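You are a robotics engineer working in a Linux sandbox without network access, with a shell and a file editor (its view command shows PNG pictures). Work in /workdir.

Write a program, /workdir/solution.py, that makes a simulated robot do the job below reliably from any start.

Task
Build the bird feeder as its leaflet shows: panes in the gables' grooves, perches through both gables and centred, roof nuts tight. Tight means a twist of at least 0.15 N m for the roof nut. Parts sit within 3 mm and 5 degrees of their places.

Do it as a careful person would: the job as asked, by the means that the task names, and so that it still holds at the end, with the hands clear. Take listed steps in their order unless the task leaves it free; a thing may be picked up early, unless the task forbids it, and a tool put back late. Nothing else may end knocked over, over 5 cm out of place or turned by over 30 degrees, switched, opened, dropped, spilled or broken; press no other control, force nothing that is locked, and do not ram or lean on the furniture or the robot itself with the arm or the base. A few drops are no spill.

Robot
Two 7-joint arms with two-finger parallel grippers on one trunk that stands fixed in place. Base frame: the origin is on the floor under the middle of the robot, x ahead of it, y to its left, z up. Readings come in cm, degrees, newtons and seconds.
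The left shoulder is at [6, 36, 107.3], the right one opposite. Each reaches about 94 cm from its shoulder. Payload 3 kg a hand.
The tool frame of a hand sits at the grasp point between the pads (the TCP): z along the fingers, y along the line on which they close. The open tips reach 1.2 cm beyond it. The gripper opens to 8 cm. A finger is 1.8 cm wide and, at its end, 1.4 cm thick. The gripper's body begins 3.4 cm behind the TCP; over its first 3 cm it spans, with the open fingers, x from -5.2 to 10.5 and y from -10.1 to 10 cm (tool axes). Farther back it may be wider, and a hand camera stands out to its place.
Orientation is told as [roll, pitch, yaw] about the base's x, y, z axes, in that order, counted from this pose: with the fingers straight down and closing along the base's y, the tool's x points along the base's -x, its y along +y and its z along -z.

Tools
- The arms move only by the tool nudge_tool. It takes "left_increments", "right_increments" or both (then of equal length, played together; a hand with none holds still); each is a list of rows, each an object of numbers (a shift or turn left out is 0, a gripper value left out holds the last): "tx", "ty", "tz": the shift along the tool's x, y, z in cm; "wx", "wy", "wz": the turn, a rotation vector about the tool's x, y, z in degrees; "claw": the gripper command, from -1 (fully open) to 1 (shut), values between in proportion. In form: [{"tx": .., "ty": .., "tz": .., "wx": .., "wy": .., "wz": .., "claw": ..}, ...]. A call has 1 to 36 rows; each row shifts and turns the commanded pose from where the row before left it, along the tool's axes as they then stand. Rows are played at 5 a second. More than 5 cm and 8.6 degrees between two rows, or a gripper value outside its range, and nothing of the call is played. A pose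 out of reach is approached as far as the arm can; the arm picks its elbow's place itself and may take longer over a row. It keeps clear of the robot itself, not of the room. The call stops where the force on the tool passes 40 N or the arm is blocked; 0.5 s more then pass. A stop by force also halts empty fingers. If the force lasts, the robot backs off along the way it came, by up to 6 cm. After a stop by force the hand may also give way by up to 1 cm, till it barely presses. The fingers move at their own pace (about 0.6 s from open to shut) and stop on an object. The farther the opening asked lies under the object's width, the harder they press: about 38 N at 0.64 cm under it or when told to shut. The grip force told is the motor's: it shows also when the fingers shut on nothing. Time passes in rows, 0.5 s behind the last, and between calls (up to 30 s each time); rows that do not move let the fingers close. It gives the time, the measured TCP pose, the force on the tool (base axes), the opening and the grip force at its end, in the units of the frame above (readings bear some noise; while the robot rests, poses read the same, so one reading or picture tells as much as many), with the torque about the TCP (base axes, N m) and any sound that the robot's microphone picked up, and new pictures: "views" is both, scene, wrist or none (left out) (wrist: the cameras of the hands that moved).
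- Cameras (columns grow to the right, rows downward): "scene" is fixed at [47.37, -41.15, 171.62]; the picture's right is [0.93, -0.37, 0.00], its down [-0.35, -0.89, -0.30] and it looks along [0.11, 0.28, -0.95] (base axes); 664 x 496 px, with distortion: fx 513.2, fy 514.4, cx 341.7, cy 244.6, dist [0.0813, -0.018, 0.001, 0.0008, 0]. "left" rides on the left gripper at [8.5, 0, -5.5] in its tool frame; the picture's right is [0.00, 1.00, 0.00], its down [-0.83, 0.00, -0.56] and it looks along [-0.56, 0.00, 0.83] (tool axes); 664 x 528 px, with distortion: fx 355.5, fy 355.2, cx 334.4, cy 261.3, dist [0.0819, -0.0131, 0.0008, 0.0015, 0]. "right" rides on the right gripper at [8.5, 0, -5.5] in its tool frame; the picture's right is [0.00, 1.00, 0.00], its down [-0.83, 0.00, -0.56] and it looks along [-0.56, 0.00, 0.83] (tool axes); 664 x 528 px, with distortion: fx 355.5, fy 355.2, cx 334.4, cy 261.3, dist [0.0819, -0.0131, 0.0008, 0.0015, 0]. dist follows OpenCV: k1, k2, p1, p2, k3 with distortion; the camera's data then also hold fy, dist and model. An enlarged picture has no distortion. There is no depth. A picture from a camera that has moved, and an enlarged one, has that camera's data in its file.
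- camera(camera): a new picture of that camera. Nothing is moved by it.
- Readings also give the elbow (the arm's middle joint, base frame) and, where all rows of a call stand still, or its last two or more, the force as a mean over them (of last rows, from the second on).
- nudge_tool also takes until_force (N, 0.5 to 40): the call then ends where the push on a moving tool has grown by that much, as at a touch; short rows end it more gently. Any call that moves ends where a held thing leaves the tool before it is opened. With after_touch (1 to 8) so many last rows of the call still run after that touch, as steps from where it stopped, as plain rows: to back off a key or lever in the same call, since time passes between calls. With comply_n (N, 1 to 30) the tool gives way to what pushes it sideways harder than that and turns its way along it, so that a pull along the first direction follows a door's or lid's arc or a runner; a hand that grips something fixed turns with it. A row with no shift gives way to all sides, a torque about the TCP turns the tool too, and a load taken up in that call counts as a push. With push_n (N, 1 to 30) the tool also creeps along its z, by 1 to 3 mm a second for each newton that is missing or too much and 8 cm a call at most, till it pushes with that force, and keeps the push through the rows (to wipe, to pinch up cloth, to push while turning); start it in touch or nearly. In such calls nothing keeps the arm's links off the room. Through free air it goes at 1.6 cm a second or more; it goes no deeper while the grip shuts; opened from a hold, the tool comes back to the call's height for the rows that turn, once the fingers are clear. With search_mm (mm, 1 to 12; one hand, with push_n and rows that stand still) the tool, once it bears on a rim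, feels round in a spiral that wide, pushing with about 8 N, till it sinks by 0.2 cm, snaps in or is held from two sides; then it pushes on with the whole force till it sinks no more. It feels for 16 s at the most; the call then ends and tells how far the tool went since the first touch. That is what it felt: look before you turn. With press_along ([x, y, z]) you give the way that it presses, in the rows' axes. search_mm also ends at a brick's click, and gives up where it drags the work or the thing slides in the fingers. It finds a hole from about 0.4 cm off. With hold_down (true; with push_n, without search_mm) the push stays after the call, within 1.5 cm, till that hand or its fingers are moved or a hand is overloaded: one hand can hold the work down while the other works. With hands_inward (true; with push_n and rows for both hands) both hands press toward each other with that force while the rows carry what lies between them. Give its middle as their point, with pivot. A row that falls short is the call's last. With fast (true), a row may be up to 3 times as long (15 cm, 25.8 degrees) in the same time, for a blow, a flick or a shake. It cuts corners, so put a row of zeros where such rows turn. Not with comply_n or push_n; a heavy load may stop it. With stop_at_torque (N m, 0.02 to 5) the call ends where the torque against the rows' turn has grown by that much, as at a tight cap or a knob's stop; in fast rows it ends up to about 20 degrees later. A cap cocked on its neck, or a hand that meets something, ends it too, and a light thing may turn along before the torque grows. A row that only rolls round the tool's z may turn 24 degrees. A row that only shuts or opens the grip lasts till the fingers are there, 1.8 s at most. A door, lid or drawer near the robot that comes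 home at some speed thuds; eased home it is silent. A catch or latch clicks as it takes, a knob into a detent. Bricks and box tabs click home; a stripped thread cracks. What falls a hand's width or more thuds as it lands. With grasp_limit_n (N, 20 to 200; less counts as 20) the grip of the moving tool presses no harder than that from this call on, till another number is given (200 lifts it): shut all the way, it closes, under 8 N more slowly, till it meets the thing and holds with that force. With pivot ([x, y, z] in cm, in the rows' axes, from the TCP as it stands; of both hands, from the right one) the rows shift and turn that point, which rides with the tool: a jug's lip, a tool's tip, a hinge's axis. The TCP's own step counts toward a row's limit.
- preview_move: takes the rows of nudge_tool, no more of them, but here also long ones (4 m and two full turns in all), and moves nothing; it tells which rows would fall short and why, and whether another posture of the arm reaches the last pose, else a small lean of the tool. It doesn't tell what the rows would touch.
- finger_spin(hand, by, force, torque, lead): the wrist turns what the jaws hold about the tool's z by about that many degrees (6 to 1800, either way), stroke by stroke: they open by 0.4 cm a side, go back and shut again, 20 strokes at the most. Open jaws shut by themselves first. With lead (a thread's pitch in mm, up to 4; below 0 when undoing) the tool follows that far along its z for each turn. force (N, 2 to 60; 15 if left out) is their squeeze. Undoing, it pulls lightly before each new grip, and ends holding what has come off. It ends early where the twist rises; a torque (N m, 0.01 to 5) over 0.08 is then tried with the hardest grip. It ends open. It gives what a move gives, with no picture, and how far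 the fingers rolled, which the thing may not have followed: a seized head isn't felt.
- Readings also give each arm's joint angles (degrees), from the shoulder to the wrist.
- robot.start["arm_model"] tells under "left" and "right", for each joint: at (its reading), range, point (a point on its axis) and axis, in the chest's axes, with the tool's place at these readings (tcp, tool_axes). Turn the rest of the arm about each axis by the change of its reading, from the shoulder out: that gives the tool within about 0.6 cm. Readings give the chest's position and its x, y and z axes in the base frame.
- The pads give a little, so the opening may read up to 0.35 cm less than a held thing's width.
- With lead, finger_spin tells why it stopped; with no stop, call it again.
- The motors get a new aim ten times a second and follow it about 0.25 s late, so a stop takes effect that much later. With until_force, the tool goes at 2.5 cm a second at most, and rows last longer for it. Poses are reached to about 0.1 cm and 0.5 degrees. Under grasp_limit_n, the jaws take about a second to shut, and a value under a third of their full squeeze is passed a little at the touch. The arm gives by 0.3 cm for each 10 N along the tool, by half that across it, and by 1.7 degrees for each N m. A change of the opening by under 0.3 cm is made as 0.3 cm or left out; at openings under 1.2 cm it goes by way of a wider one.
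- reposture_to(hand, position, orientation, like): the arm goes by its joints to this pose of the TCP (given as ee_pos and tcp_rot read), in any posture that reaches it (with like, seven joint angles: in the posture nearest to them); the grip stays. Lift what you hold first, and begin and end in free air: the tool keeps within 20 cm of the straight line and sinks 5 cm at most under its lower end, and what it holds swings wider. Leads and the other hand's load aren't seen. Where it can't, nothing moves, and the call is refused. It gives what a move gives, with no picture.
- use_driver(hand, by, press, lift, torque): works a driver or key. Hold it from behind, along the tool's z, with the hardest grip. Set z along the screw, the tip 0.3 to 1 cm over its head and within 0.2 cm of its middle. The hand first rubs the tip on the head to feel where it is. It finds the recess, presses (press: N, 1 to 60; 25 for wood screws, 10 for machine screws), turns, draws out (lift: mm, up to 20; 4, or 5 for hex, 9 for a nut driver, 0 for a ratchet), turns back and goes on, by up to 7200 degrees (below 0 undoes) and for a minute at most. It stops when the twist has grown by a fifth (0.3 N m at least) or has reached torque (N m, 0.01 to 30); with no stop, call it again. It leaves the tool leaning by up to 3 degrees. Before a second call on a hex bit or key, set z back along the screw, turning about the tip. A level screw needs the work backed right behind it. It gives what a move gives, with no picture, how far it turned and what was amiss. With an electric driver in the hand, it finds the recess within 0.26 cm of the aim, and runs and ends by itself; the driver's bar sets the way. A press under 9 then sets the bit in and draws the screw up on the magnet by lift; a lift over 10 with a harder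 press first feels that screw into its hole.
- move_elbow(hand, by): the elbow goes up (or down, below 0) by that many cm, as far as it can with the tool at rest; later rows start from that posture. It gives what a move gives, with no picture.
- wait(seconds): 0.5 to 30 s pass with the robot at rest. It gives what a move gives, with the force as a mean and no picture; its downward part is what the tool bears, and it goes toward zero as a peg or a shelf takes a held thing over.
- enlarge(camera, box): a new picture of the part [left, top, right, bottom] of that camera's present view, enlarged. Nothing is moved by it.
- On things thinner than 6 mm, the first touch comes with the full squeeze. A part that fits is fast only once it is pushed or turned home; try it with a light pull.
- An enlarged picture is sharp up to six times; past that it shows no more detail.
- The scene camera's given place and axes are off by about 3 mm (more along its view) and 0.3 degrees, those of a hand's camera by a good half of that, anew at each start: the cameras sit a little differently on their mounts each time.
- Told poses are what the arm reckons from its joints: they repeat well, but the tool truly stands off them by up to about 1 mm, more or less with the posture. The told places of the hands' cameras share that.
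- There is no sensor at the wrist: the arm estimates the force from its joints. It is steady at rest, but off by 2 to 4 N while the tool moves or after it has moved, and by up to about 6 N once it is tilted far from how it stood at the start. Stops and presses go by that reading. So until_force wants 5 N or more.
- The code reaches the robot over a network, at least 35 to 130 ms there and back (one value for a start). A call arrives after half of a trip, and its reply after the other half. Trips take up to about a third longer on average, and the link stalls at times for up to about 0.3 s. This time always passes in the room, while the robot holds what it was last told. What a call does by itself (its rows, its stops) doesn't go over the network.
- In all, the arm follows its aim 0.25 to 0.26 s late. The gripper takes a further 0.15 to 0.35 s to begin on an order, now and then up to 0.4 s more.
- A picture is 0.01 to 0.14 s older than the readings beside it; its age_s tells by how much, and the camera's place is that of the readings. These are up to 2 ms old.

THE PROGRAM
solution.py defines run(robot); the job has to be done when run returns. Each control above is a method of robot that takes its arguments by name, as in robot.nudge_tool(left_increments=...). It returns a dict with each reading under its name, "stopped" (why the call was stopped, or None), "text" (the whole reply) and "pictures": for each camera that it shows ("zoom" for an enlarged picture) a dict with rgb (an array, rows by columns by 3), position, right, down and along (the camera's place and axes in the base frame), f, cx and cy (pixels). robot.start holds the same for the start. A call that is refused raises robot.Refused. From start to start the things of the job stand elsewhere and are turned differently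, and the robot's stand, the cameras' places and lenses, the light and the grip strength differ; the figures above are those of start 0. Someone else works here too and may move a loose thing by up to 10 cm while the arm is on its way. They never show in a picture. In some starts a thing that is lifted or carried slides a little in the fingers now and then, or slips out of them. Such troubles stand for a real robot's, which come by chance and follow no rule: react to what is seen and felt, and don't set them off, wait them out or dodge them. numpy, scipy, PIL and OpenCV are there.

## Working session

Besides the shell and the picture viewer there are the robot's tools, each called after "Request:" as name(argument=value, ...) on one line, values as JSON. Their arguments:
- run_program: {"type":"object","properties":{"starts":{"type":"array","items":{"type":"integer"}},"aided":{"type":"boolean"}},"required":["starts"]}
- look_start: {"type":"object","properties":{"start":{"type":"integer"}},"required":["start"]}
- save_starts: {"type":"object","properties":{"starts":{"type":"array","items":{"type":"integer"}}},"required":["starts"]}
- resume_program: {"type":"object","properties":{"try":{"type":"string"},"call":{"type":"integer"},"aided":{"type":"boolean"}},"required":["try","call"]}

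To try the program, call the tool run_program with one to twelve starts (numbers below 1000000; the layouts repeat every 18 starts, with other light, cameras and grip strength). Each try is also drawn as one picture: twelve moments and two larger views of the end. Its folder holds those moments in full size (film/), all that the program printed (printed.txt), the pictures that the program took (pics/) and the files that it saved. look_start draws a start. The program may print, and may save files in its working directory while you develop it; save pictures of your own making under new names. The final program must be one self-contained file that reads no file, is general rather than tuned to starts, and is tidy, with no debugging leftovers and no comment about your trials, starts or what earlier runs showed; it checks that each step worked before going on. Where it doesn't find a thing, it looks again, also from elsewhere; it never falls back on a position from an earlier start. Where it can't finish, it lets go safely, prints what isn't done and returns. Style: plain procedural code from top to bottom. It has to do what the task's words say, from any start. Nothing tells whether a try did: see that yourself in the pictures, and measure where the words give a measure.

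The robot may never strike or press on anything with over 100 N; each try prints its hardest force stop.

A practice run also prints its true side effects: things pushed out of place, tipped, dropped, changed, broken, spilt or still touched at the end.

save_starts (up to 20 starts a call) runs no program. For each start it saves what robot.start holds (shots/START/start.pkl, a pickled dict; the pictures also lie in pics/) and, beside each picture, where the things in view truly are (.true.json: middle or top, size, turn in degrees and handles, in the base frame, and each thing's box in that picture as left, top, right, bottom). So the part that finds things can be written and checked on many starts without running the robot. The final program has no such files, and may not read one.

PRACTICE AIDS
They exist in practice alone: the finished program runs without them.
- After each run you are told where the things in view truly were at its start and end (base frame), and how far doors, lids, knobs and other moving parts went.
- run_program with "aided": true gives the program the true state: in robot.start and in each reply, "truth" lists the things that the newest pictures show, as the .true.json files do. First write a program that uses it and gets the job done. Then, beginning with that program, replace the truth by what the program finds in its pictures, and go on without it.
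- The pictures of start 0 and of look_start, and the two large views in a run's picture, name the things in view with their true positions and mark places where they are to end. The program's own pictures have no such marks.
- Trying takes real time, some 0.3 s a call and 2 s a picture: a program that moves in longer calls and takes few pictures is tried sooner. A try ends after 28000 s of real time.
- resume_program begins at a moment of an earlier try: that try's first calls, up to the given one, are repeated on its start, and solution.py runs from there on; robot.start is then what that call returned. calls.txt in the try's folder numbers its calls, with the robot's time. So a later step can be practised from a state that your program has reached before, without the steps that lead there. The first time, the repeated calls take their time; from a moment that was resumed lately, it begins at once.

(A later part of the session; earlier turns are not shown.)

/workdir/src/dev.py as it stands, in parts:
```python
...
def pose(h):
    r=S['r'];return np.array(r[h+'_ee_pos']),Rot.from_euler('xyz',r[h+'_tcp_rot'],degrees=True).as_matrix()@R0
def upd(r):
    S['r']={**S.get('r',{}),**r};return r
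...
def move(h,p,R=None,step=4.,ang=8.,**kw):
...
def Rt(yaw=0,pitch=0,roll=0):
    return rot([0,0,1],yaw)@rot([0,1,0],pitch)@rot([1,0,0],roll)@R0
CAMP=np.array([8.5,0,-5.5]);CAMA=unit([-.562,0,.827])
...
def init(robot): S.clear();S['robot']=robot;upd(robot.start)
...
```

View /workdir/pics/a.png

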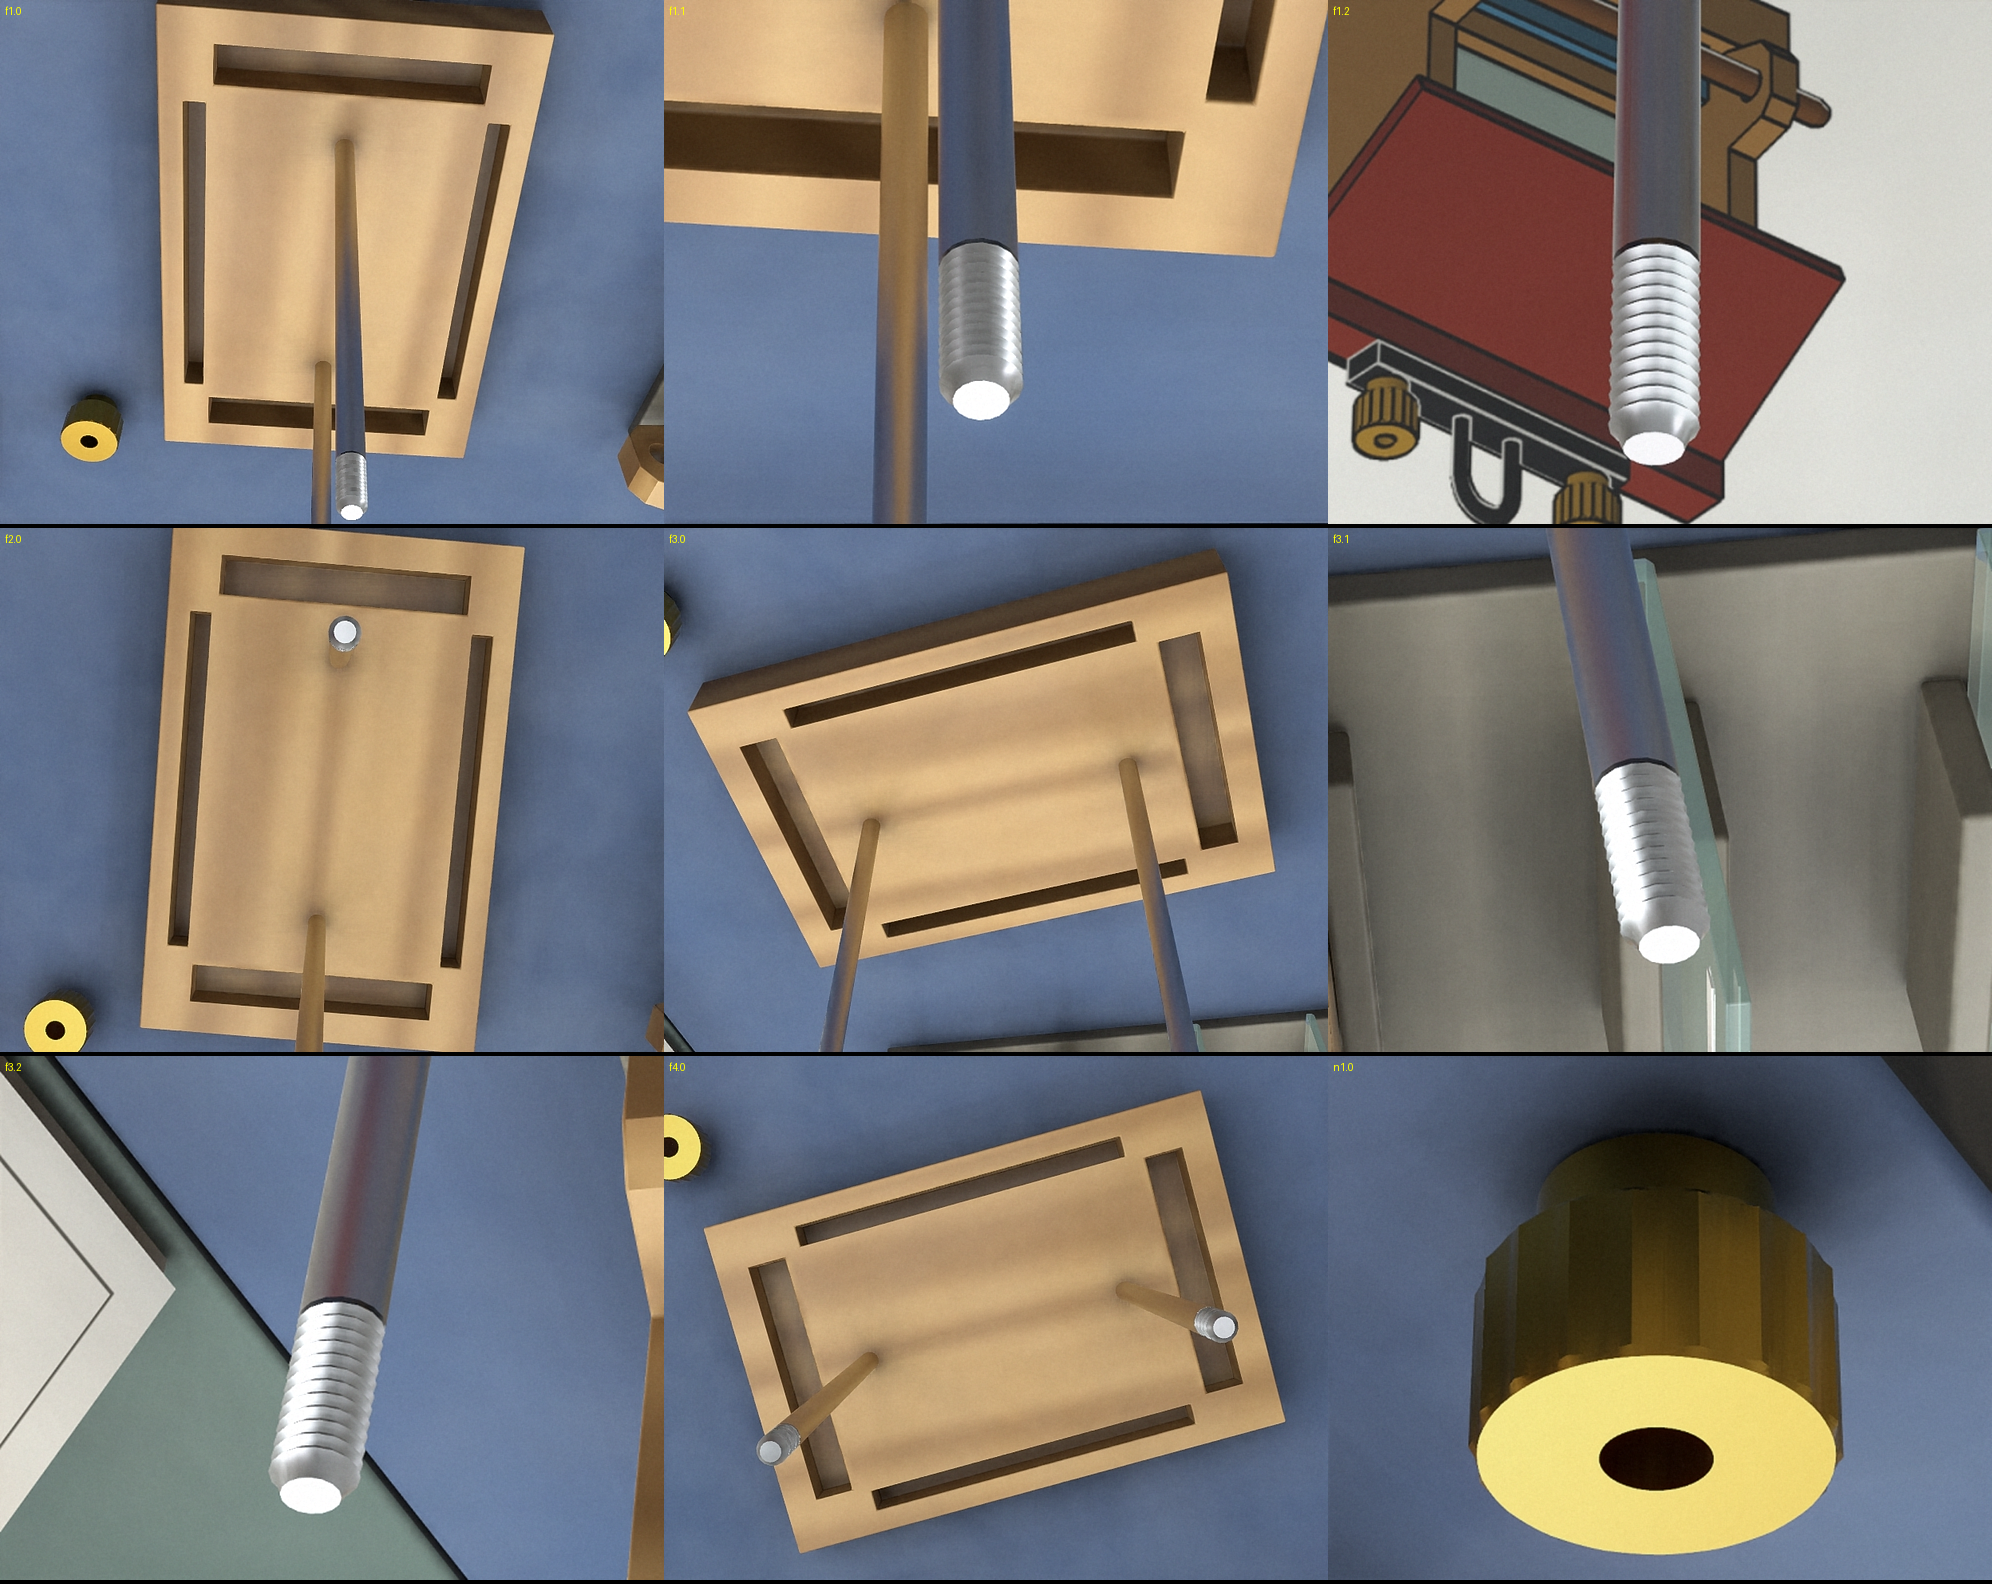

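View /workdir/pics/b.png

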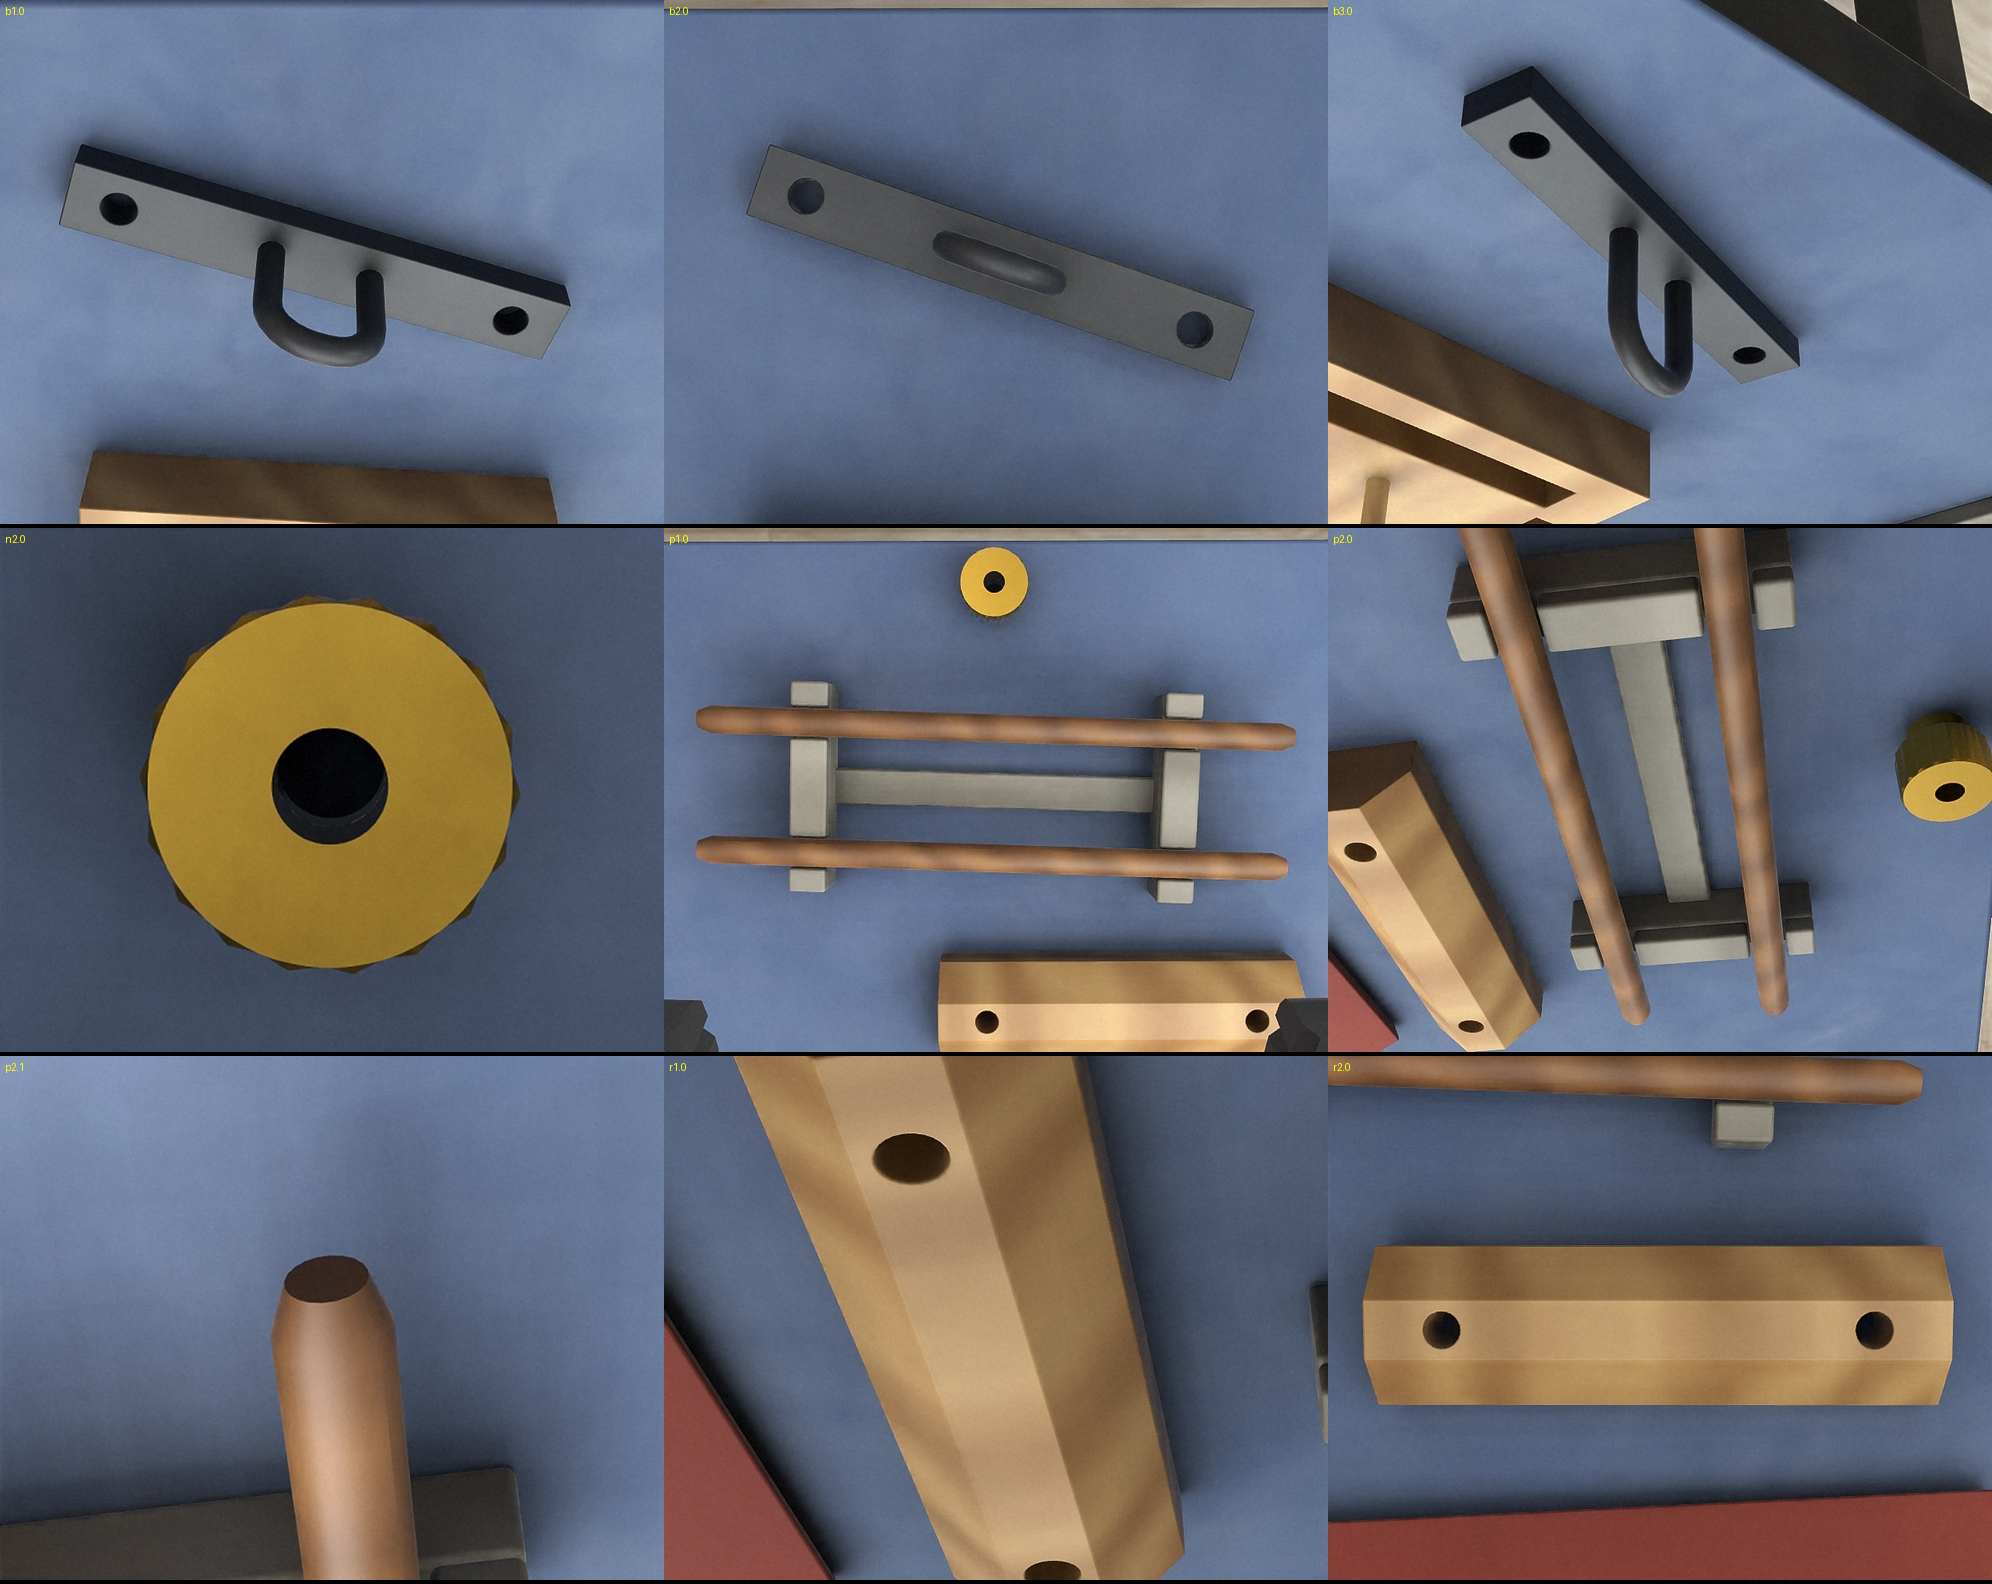

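View /workdir/pics/c.png

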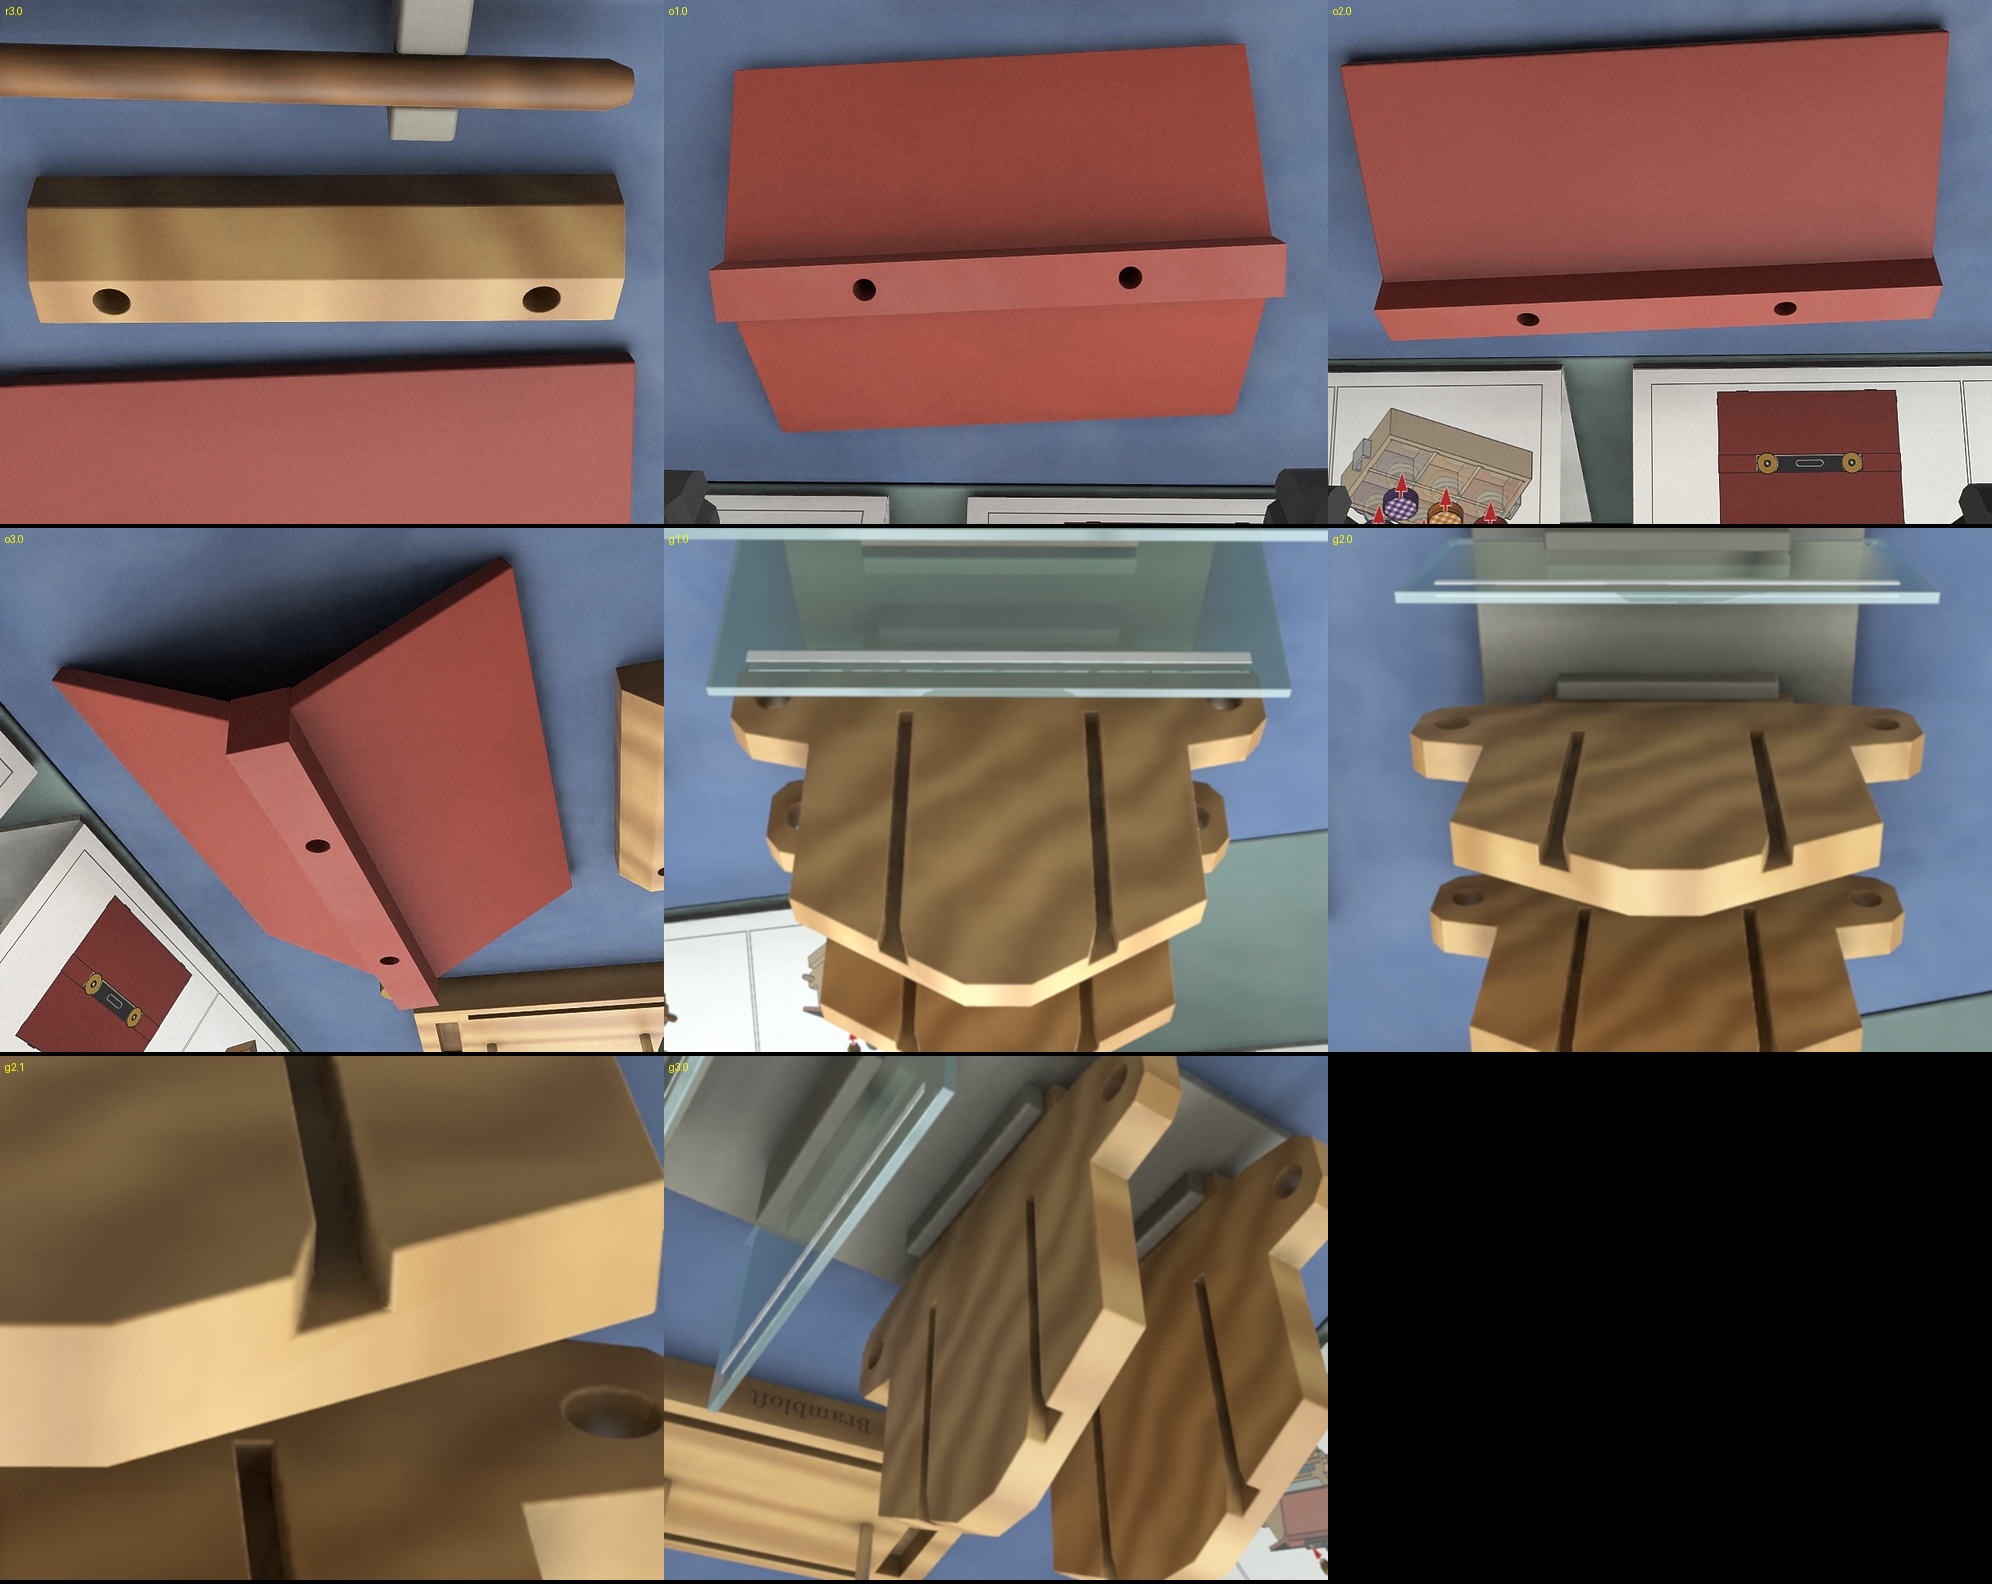

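View /workdir/pics/d.png

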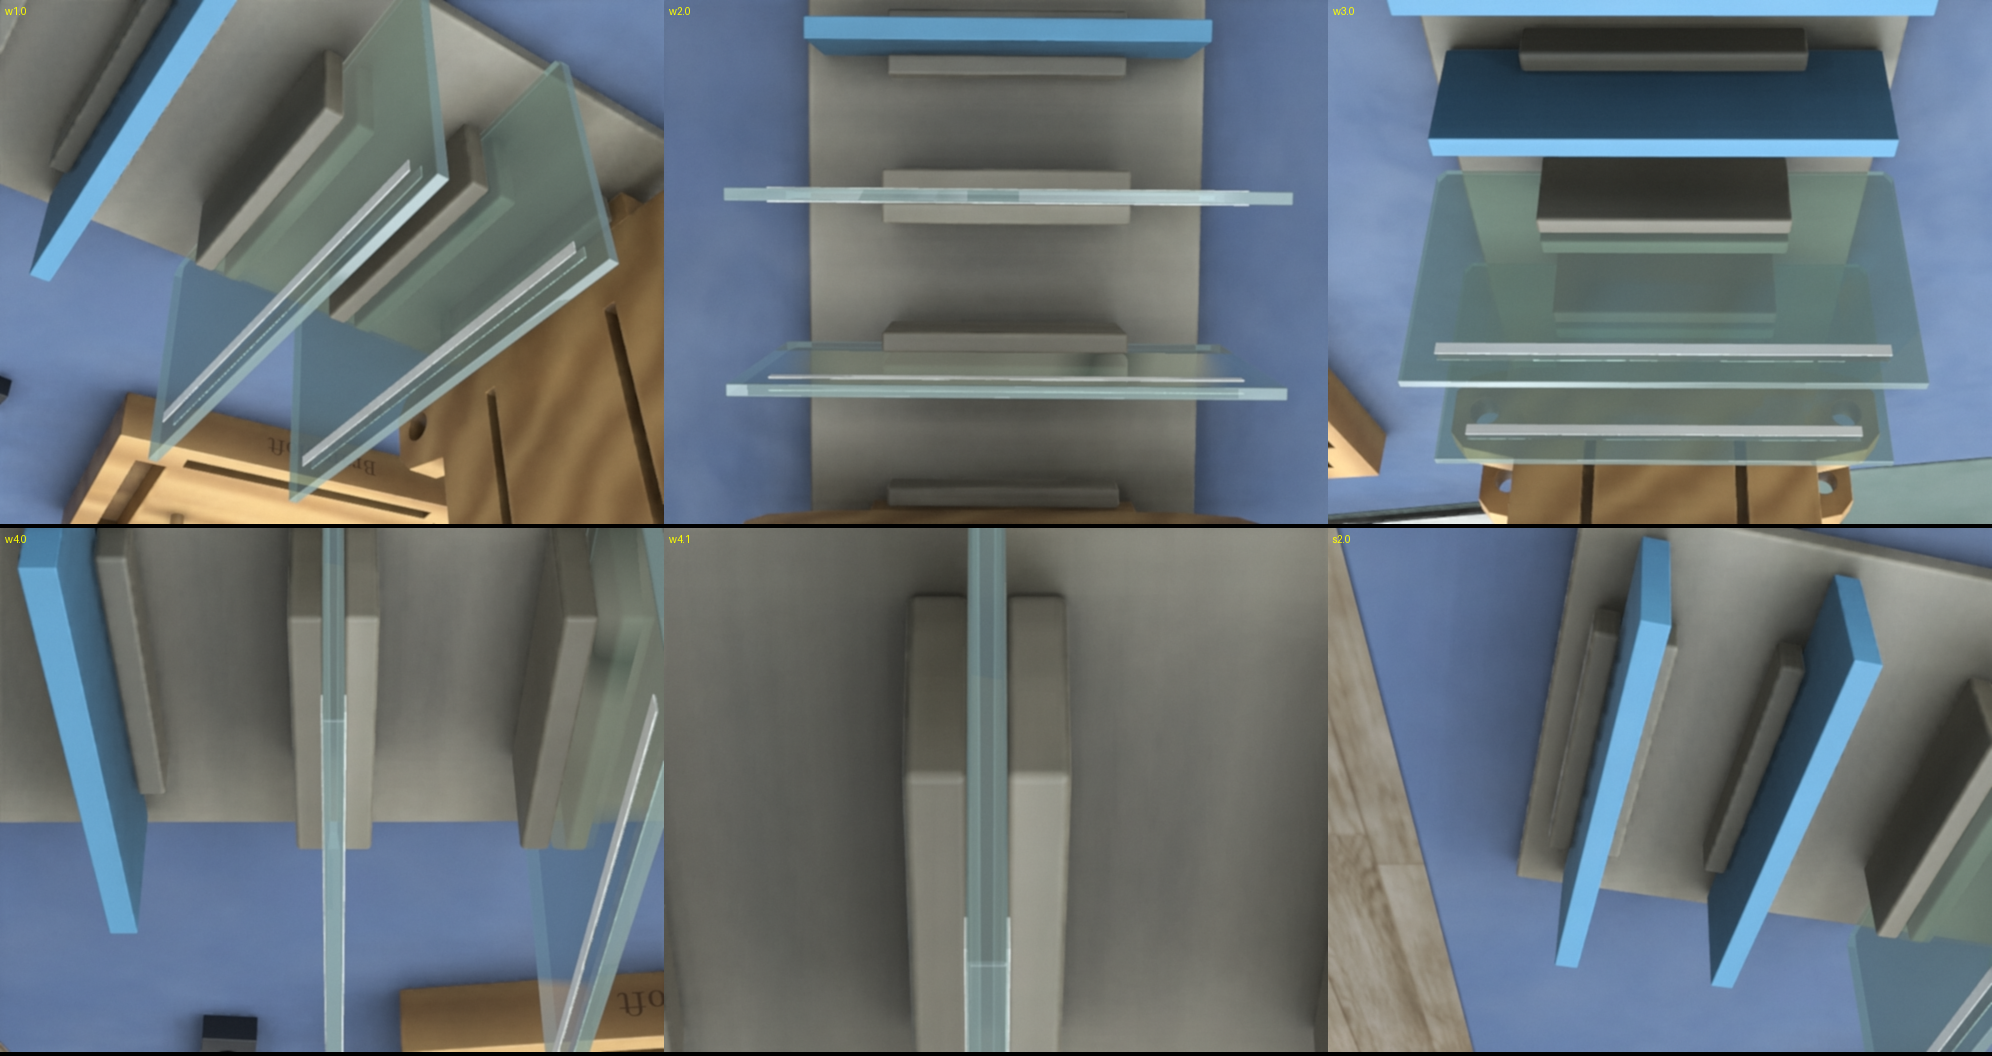

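```bash
cd /workdir; cat > meas.py <<'E'
import pickle,numpy as np
np.set_printoptions(precision=2,suppress=True,linewidth=200)
D=pickle.load(open('runs/004_start1/shots.pkl','rb'))
def P(n): a,b=n.split('.');return D[a]['pics'][int(b)]
def ray(n,u,v):
    p=P(n);u%=664;v%=528
    d=p['along']+p['right']*(u-p['cx'])/p['f']+p['down']*(v-p['cy'])/p['f'];return p['position'],d/np.linalg.norm(d)
def tri(*obs):
    A=np.zeros((3,3));b=np.zeros(3)
    for o in obs:
        c,d=ray(*o);M=np.eye(3)-np.outer(d,d);A+=M;b+=M@c
    return np.linalg.solve(A,b)
def pl(n,u,v,z=None,p0=None,nn=None):
    c,d=ray(n,u,v)
    if z is not None: p0=np.array([0,0,z]);nn=np.array([0,0,1.])
    return c+d*((p0-c)@nn)/(d@nn)
def loc(p,c,yaw):
    a=np.radians(yaw);d=p-np.array([c[0],c[1],74]);return np.array([np.cos(a)*d[0]+np.sin(a)*d[1],-np.sin(a)*d[0]+np.cos(a)*d[1],d[2]])
if __name__=='__main__':
    F=lambda p:loc(p,(68.6,-11.9),-5)
    print('floor corner',F(tri(('f1.0',165,441),('f2.0',141,1027),('f3.0',688,712),('f4.0',704,1229))))
    for u,v in [(704,1229),(1201,1091),(1284,1421),(800,1552),(748,1267),(785,1258),(851,1490),(816,1498),(795,1227),(1119,1137),(1124,1156),(801,1246),(872,1491),(878,1510),(1195,1423),(1144,1158),(1183,1148),(1242,1384)]: print(F(pl('f4.0',u,v,75.8)))
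    print('tips',F(tri(('f1.0',351,512),('f2.0',344,632),('f4.0',1224,1327))),F(tri(('f1.2',1653,447),('f3.2',310,1495),('f4.0',770,1452))))
    print('thread',F(tri(('f1.1',979,262),('f3.1',1637,783))))
    B=lambda p:loc(p,(53.7,-11.2),-109)
    print('bar',B(tri(('b1.0',118,209),('b2.0',806,196),('b3.0',1529,145))),B(tri(('b1.0',510,320),('b2.0',1194,329),('b3.0',1749,355))),B(tri(('b1.0',270,250),('b3.0',1624,234))))
    Rr=lambda p:loc(p,(63.9,-35.1),-90)
    print('ramp',Rr(tri(('r2.0',1441,1330),('r3.0',111,301),('r1.0',911,1158))),Rr(tri(('r2.0',1376,1247),('r3.0',28,209))),Rr(tri(('r2.0',1364,1301),('r3.0',29,282))))
    O=lambda p:loc(p,(75.4,-36.7),-87)
    print('roof',O(tri(('o1.0',864,289),('o2.0',1528,319),('o3.0',317,846))),O(tri(('o1.0',710,270),('o2.0',1375,310),('o3.0',289,742))),O(tri(('o1.0',725,261),('o2.0',1383,282),('o3.0',291,695))),O(tri(('o1.0',735,71),('o2.0',1341,67),('o3.0',512,567))))
    p0=np.array([75.4,-36.7,74])+9.5*np.array([np.cos(np.radians(-87)),np.sin(np.radians(-87)),0]);nn=p0-np.array([75.4,-36.7,74])
    for u,v in [(512,567),(503,557),(290,686),(230,700),(229,720),(226,753),(289,742),(52,680),(62,667)]: print(O(pl('o3.0',u,v,None,p0,nn)))
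    G=lambda p:loc(p,(72,7.4),-13)
    nn=np.array([np.cos(np.radians(-13)),np.sin(np.radians(-13)),0]);p0=np.array([72,7.4,74])-.6*nn
    print('gable',G(tri(('g1.0',965,984),('g2.0',1629,869))),G(tri(('g1.0',790,899),('g2.0',1451,823))))
    for n,u,v in [('g1.0',965,984),('g1.0',1032,984),('g1.0',790,899),('g1.0',1207,900),('g1.0',808,744),('g1.0',1188,745),('g1.0',745,735),('g1.0',731,715),('g1.0',900,711),('g1.0',913,711),('g1.0',1086,712),('g1.0',1099,712),('g1.0',878,943),('g1.0',905,955),('g1.0',887,918),('g1.0',903,925),('g2.0',1452,723),('g2.0',1434,723),('g2.0',1470,723),('g2.0',1881,724),('g2.0',1411,735),('g2.0',1426,743),('g2.0',1417,712),('g2.0',1435,707),('g3.0',1114,1082),('g3.0',1134,1104),('g3.0',1091,1160)]: print(n,G(pl(n,u,v,None,p0,nn)))
    W=lambda p:loc(p,(62.2,9.7),-13);p0=np.array([62.2,9.7,74])-.15*nn
    for u,v in [(1399,381),(1928,383),(1435,343),(1435,354),(1892,346),(1446,172),(1435,183)]: print('pane',W(pl('w3.0',u,v,None,p0,nn)))
    print('nut',tri(('n1.0',1656,1457),('n2.0',330,786)),[pl('n2.0',u,786,75.9) for u in (148,272,388,512,520)])
E
python3 meas.py
```

```text
floor corner [ 8.62 -5.55  2.1 ]
[ 8.7  -5.49  1.8 ]
[-8.33 -5.6   1.8 ]
[-8.36  5.75  1.8 ]
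[8.62 5.86 1.8 ]
[ 7.64 -3.9   1.8 ]
[ 6.37 -3.87  1.8 ]
[6.37 4.25 1.8 ]
[7.58 4.21 1.8 ]
[ 5.77 -4.77  1.8 ]
[-5.35 -4.85  1.8 ]
[-5.36 -4.21  1.8 ]
[ 5.75 -4.12  1.8 ]
[5.69 4.46 1.8 ]
[5.67 5.15 1.8 ]
[-5.45  5.04  1.8 ]
[-5.98 -3.97  1.8 ]
[-7.3  -3.96  1.8 ]
[-7.3   4.17  1.8 ]
tips [-4.21 -0.04 16.55] [ 4.55  0.07 16.58]
thread [-4.26 -0.04 15.27]
bar [4.4  0.17 0.79] [-4.37  0.14  0.81] [1.17 0.09 0.84]
ramp [4.4  0.15 2.05] [ 5.98 -1.5   1.02] [ 5.97 -0.42  2.  ]
roof [4.48 0.1  5.28] [ 9.51 -0.79  5.28] [ 9.6  -0.75  3.85] [ 9.49 -7.22  0.6 ]
[ 9.5  -7.22  0.65]
[ 9.5  -7.03  0.14]
[ 9.5  -0.75  3.27]
[9.5  1.05 3.29]
[9.5  1.02 4.04]
[9.5  1.02 5.21]
[ 9.5  -0.79  5.29]
[9.5  7.41 0.66]
[9.5  7.15 0.17]
gable [-0.62 -0.76 12.51] [-0.59 -5.11 10.19]
g1.0 [-0.6  -0.75 12.5 ]
g1.0 [-0.6   0.83 12.5 ]
g1.0 [-0.6  -5.11 10.2 ]
g1.0 [-0.6   5.2  10.21]
g1.0 [-0.6  -5.16  5.31]
g1.0 [-0.6   5.22  5.32]
g1.0 [-0.6  -6.92  5.  ]
g1.0 [-0.6  -7.4   4.28]
g1.0 [-0.6  -2.71  4.13]
g1.0 [-0.6  -2.35  4.13]
g1.0 [-0.6   2.49  4.15]
g1.0 [-0.6   2.85  4.15]
g1.0 [-0.6  -2.86 11.42]
g1.0 [-0.6  -2.19 11.74]
g1.0 [-0.6  -2.68 10.73]
g1.0 [-0.6  -2.28 10.92]
g2.0 [-0.6  -6.37  3.47]
g2.0 [-0.6  -6.91  3.47]
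g2.0 [-0.6  -5.83  3.47]
g2.0 [-0.6   6.39  3.56]
g2.0 [-0.6  -7.37  4.45]
g2.0 [-0.6  -6.8   5.07]
g2.0 [-0.6  -7.63  2.51]
g2.0 [-0.6  -7.17  2.06]
g3.0 [-0.6   6.47  3.54]
g3.0 [-0.6   7.05  5.07]
g3.0 [-0.6   5.32  5.38]
pane [-0.15 -6.53  7.62]
pane [-0.15  6.54  7.64]
pane [-0.15 -5.8   6.52]
pane [-0.15 -5.75  6.84]
pane [-0.15  5.8   6.58]
pane [-0.15 -6.32  0.74]
pane [-0.15 -6.58  1.16]
nut [ 49.98 -39.22  75.93] [array([ 49.99, -40.27,  75.9 ]), array([ 49.99, -39.56,  75.9 ]), array([ 49.99, -38.89,  75.9 ]), array([ 50.  , -38.18,  75.9 ]), array([ 50.  , -38.13,  75.9 ])]
```

```bash
cd /workdir; python3 -c "
import pickle,numpy as np
from scipy.spatial.transform import Rotation as Rot
np.set_printoptions(precision=4,suppress=True,linewidth=200)
R0=np.diag([-1.,1,-1])
def m(r,h,p):
    R=Rot.from_euler('xyz',r[h+'_tcp_rot'],degrees=True).as_matrix()@R0
    return R.T@(p['position']-r[h+'_ee_pos']),R.T@p['along'],R.T@p['right']
for s in range(18):
    d=pickle.load(open(f'shots/{s}/start.pkl','rb'))
    for h in ('left','right'):
        p=d['pictures'][h];print(s,h,*m(d,h,p),p['f'],p['cx'],p['cy'],p['rgb'].shape,p['dist'][:2])
D=pickle.load(open('runs/004_start1/shots.pkl','rb'))
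for n,v in list(D.items())[:12]: print(n,*m(v['read'],'right',v['pics'][0]),v['pics'][0]['f'])
"
```

```text
0 left [ 8.58 -0.01 -5.46] [-0.5622 -0.0005  0.827 ] [0.0009 1.     0.0012] 355.5 334.4 261.3 (528, 664, 3) [ 0.0819 -0.0131]
0 right [ 8.6195 -0.05   -5.455 ] [-0.5625 -0.0002  0.8268] [0.0008 1.     0.0008] 355.5 334.4 261.3 (528, 664, 3) [ 0.0819 -0.0131]
1 left [ 8.44  0.03 -5.48] [-0.5622 -0.0004  0.827 ] [-0.0002  1.      0.0003] 355.5 334.4 261.3 (528, 664, 3) [ 0.0819 -0.0131]
1 right [ 8.43  0.07 -5.48] [-0.5624  0.0005  0.8268] [0.0008 1.     0.    ] 355.5 334.4 261.3 (528, 664, 3) [ 0.0819 -0.0131]
2 left [ 8.5701 -0.035  -5.45  ] [-0.5606  0.0004  0.8281] [ 0.0002  1.     -0.0004] 355.5 334.4 261.3 (528, 664, 3) [ 0.0819 -0.0131]
2 right [ 8.5799 -0.065  -5.48  ] [-0.5602 -0.0004  0.8284] [-0.0008  1.      0.    ] 355.5 334.4 261.3 (528, 664, 3) [ 0.0819 -0.0131]
3 left [ 8.47  0.04 -5.4 ] [-0.5623  0.0001  0.827 ] [-0.0006  1.     -0.0005] 355.5 334.4 261.3 (528, 664, 3) [ 0.0819 -0.0131]
3 right [ 8.48  0.1  -5.49] [-0.5614  0.      0.8276] [-0.0007  1.     -0.0005] 355.5 334.4 261.3 (528, 664, 3) [ 0.0819 -0.0131]
4 left [ 8.5599  0.0749 -5.46  ] [-0.561  -0.0012  0.8279] [-0.0005  1.      0.0009] 355.5 334.4 261.3 (528, 664, 3) [ 0.0819 -0.0131]
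4 right [ 8.6509  0.0491 -5.475 ] [-0.5615  0.0001  0.8275] [0.0004 1.     0.    ] 355.5 334.4 261.3 (528, 664, 3) [ 0.0819 -0.0131]
5 left [ 8.46  0.09 -5.46] [-0.5615 -0.0003  0.8274] [0.001  1.     0.0011] 355.5 334.4 261.3 (528, 664, 3) [ 0.0819 -0.0131]
5 right [ 8.4994  0.1348 -5.4852] [-0.5619 -0.0013  0.8272] [0.0011 1.     0.0023] 355.5 334.4 261.3 (528, 664, 3) [ 0.0819 -0.0131]
6 left [ 8.53  0.09 -5.47] [-0.5635 -0.0013  0.8261] [-0.002   1.      0.0002] 355.5 334.4 261.3 (528, 664, 3) [ 0.0819 -0.0131]
6 right [ 8.5695  0.13   -5.4351] [-0.5633 -0.0012  0.8262] [-0.0025  1.     -0.0002] 355.5 334.4 261.3 (528, 664, 3) [ 0.0819 -0.0131]
7 left [ 8.52  0.06 -5.47] [-0.5627 -0.0007  0.8266] [-0.0006  1.      0.0006] 355.5 334.4 261.3 (528, 664, 3) [ 0.0819 -0.0131]
7 right [ 8.5502  0.0951 -5.47  ] [-0.5623 -0.0005  0.827 ] [-0.0016  1.     -0.0005] 355.5 334.4 261.3 (528, 664, 3) [ 0.0819 -0.0131]
8 left [ 8.4694  0.03   -5.4553] [-0.5628  0.0002  0.8265] [-0.0013  1.     -0.0011] 355.5 334.4 261.3 (528, 664, 3) [ 0.0819 -0.0131]
8 right [ 8.46  0.08 -5.48] [-0.5621 -0.0007  0.8271] [-0.0011  1.      0.    ] 355.5 334.4 261.3 (528, 664, 3) [ 0.0819 -0.0131]
9 left [ 8.47    0.0795 -5.4699] [-0.5618 -0.0008  0.8272] [-0.0017  1.     -0.0002] 355.5 334.4 261.3 (528, 664, 3) [ 0.0819 -0.0131]
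9 right [ 8.46  0.11 -5.48] [-0.5621 -0.0002  0.8271] [-0.0017  1.     -0.0008] 355.5 334.4 261.3 (528, 664, 3) [ 0.0819 -0.0131]
10 left [ 8.43  0.01 -5.49] [-0.5614  0.0004  0.8275] [0.0006 1.     0.    ] 355.5 334.4 261.3 (528, 664, 3) [ 0.0819 -0.0131]
10 right [ 8.43  0.05 -5.5 ] [-0.5622  0.0006  0.8271] [0.0011 1.     0.0001] 355.5 334.4 261.3 (528, 664, 3) [ 0.0819 -0.0131]
11 left [ 8.3984  0.0035 -5.4415] [-0.5629  0.0001  0.8266] [-0.0001  1.     -0.0001] 355.5 334.4 261.3 (528, 664, 3) [ 0.0819 -0.0131]
11 right [ 8.37  0.06 -5.49] [-0.5623 -0.0002  0.827 ] [0.0004 1.     0.0004] 355.5 334.4 261.3 (528, 664, 3) [ 0.0819 -0.0131]
12 left [ 8.5   0.1  -5.45] [-0.5628 -0.0008  0.8266] [-0.0013  1.      0.    ] 355.5 334.4 261.3 (528, 664, 3) [ 0.0819 -0.0131]
12 right [ 8.5     0.0696 -5.4799] [-0.5617 -0.0005  0.8273] [-0.0011  1.     -0.0001] 355.5 334.4 261.3 (528, 664, 3) [ 0.0819 -0.0131]
13 left [ 8.51 -0.08 -5.45] [-0.5629 -0.0007  0.8265] [-0.0013  1.     -0.0001] 355.5 334.4 261.3 (528, 664, 3) [ 0.0819 -0.0131]
13 right [ 8.48 -0.12 -5.48] [-0.5622 -0.0001  0.827 ] [-0.0007  1.     -0.0003] 355.5 334.4 261.3 (528, 664, 3) [ 0.0819 -0.0131]
14 left [ 8.48 -0.05 -5.5 ] [-0.5633  0.0007  0.8263] [-0.0004  1.     -0.0011] 355.5 334.4 261.3 (528, 664, 3) [ 0.0819 -0.0131]
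14 right [ 8.46 -0.1  -5.47] [-0.5632 -0.0003  0.8264] [-0.0005  1.      0.0001] 355.5 334.4 261.3 (528, 664, 3) [ 0.0819 -0.0131]
15 left [ 8.6096  0.0604 -5.4751] [-0.5632  0.0001  0.8263] [0.0011 1.     0.0006] 355.5 334.4 261.3 (528, 664, 3) [ 0.0819 -0.0131]
15 right [ 8.62   0.015 -5.49 ] [-0.5636  0.0019  0.8261] [ 0.0019  1.     -0.001 ] 355.5 334.4 261.3 (528, 664, 3) [ 0.0819 -0.0131]
16 left [ 8.51  0.12 -5.48] [-0.5622 -0.0008  0.827 ] [0.0003 1.     0.0012] 355.5 334.4 261.3 (528, 664, 3) [ 0.0819 -0.0131]
16 right [ 8.55  0.09 -5.46] [-0.5617 -0.0004  0.8273] [0.0002 1.     0.0006] 355.5 334.4 261.3 (528, 664, 3) [ 0.0819 -0.0131]
17 left [ 8.4401  0.0553 -5.45  ] [-0.5624  0.0009  0.8269] [-0.0002  1.     -0.0011] 355.5 334.4 261.3 (528, 664, 3) [ 0.0819 -0.0131]
17 right [ 8.4498  0.0851 -5.5002] [-0.5622  0.0022  0.827 ] [ 0.0009  1.     -0.0019] 355.5 334.4 261.3 (528, 664, 3) [ 0.0819 -0.0131]
f1 [ 8.43  0.06 -5.48] [-0.5625  0.0008  0.8268] [ 0.0005  1.     -0.0006] 995.0
f2 [ 8.4116  0.0437 -5.505 ] [-0.5622  0.0004  0.827 ] [ 0.0002  1.     -0.0002] 995.0
f3 [ 8.4303 -0.068  -5.4758] [-0.5618  0.0005  0.8273] [-0.0004  0.9999 -0.0008] 995.0
f4 [ 8.4342 -0.0666 -5.4952] [-0.5619  0.0005  0.8272] [-0.0005  1.     -0.0009] 995.0
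b1 [ 8.4391  0.0347 -5.4806] [-0.5618  0.      0.8271] [0.0007 1.     0.0004] 1181.7
b2 [ 8.3727  0.0846 -5.4426] [-0.5615 -0.0001  0.8275] [-0.      1.      0.0001] 1181.7
b3 [ 8.4161 -0.0367 -5.4408] [-0.5614 -0.0003  0.8276] [-0.0009  0.9999 -0.0002] 1323.2
n1 [ 8.4095 -0.0534 -5.4796] [-0.5619 -0.0002  0.8272] [0.0004 1.     0.0005] 3321.9
n2 [ 8.4245  0.0596 -5.5029] [-0.5628 -0.0001  0.8265] [-0.0007  1.     -0.0003] 3321.9
p1 [ 8.2879 -0.0105 -5.4661] [-0.5618 -0.0001  0.8273] [-0.0004  1.     -0.0001] 725.5
p2 [ 8.4488 -0.0692 -5.442 ] [-0.5618  0.      0.8272] [0.0002 1.     0.0002] 1073.8
r1 [ 8.3977 -0.0655 -5.4155] [-0.5625  0.0009  0.8268] [ 0.0015  1.     -0.0001] 1982.7
```

```bash
cd /workdir; cat > src/e3.py <<'E'
def run(robot):
    init(robot)
    h='right'
    def camoff():
        r=upd(robot.wait(seconds=1));p,R=pose(h);c=robot.camera(camera=h);pic=c['pictures'][h]
        Rc=np.array([pic['right'],pic['down'],pic['along']]).T
        M=np.array([[0,1,0],np.cross(CAMA,[0,1,0]),CAMA]).T
        print('  settled',p,r[h+'_tcp_rot'],'cam world off',pic['position']-p-R@CAMP,np.degrees(Rot.from_matrix(Rc@M.T@R.T).as_rotvec()),r['chest position'],r[h+'_force'])
    for P,R in [([60,-15,100],Rt()),([60,-15,100],Rt(90)),([60,-15,100],Rt(-90)),([70,-35,95],Rt(0,-30)),([50,-10,95],Rt(0,30)),([60,-15,100],Rt())]:
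        move(h,P,R);camoff()
    for i in range(4):
        r=upd(robot.wait(seconds=.5));print(r[h+'_ee_pos'],r[h+'_tcp_rot'])
    for k,v in [('tx',.03),('ty',-.03),('wz',.15),('wx',.15),('tz',.03),('tz',0)]:
        for i in range(6):
            r=upd(robot.nudge_tool(right_increments=[{k:v}]));print(k,v,r[h+'_ee_pos'],r[h+'_tcp_rot'],r[h+'_force'],r['t'])
    print(r['text'])
    r=robot.preview_move(right_increments=[{'tx':-40}]);print(r)
    r=robot.preview_move(right_increments=[{'tx':-4}]);print(r)
E
cat src/dev.py src/e3.py > solution.py
```

```text
(no output)
```

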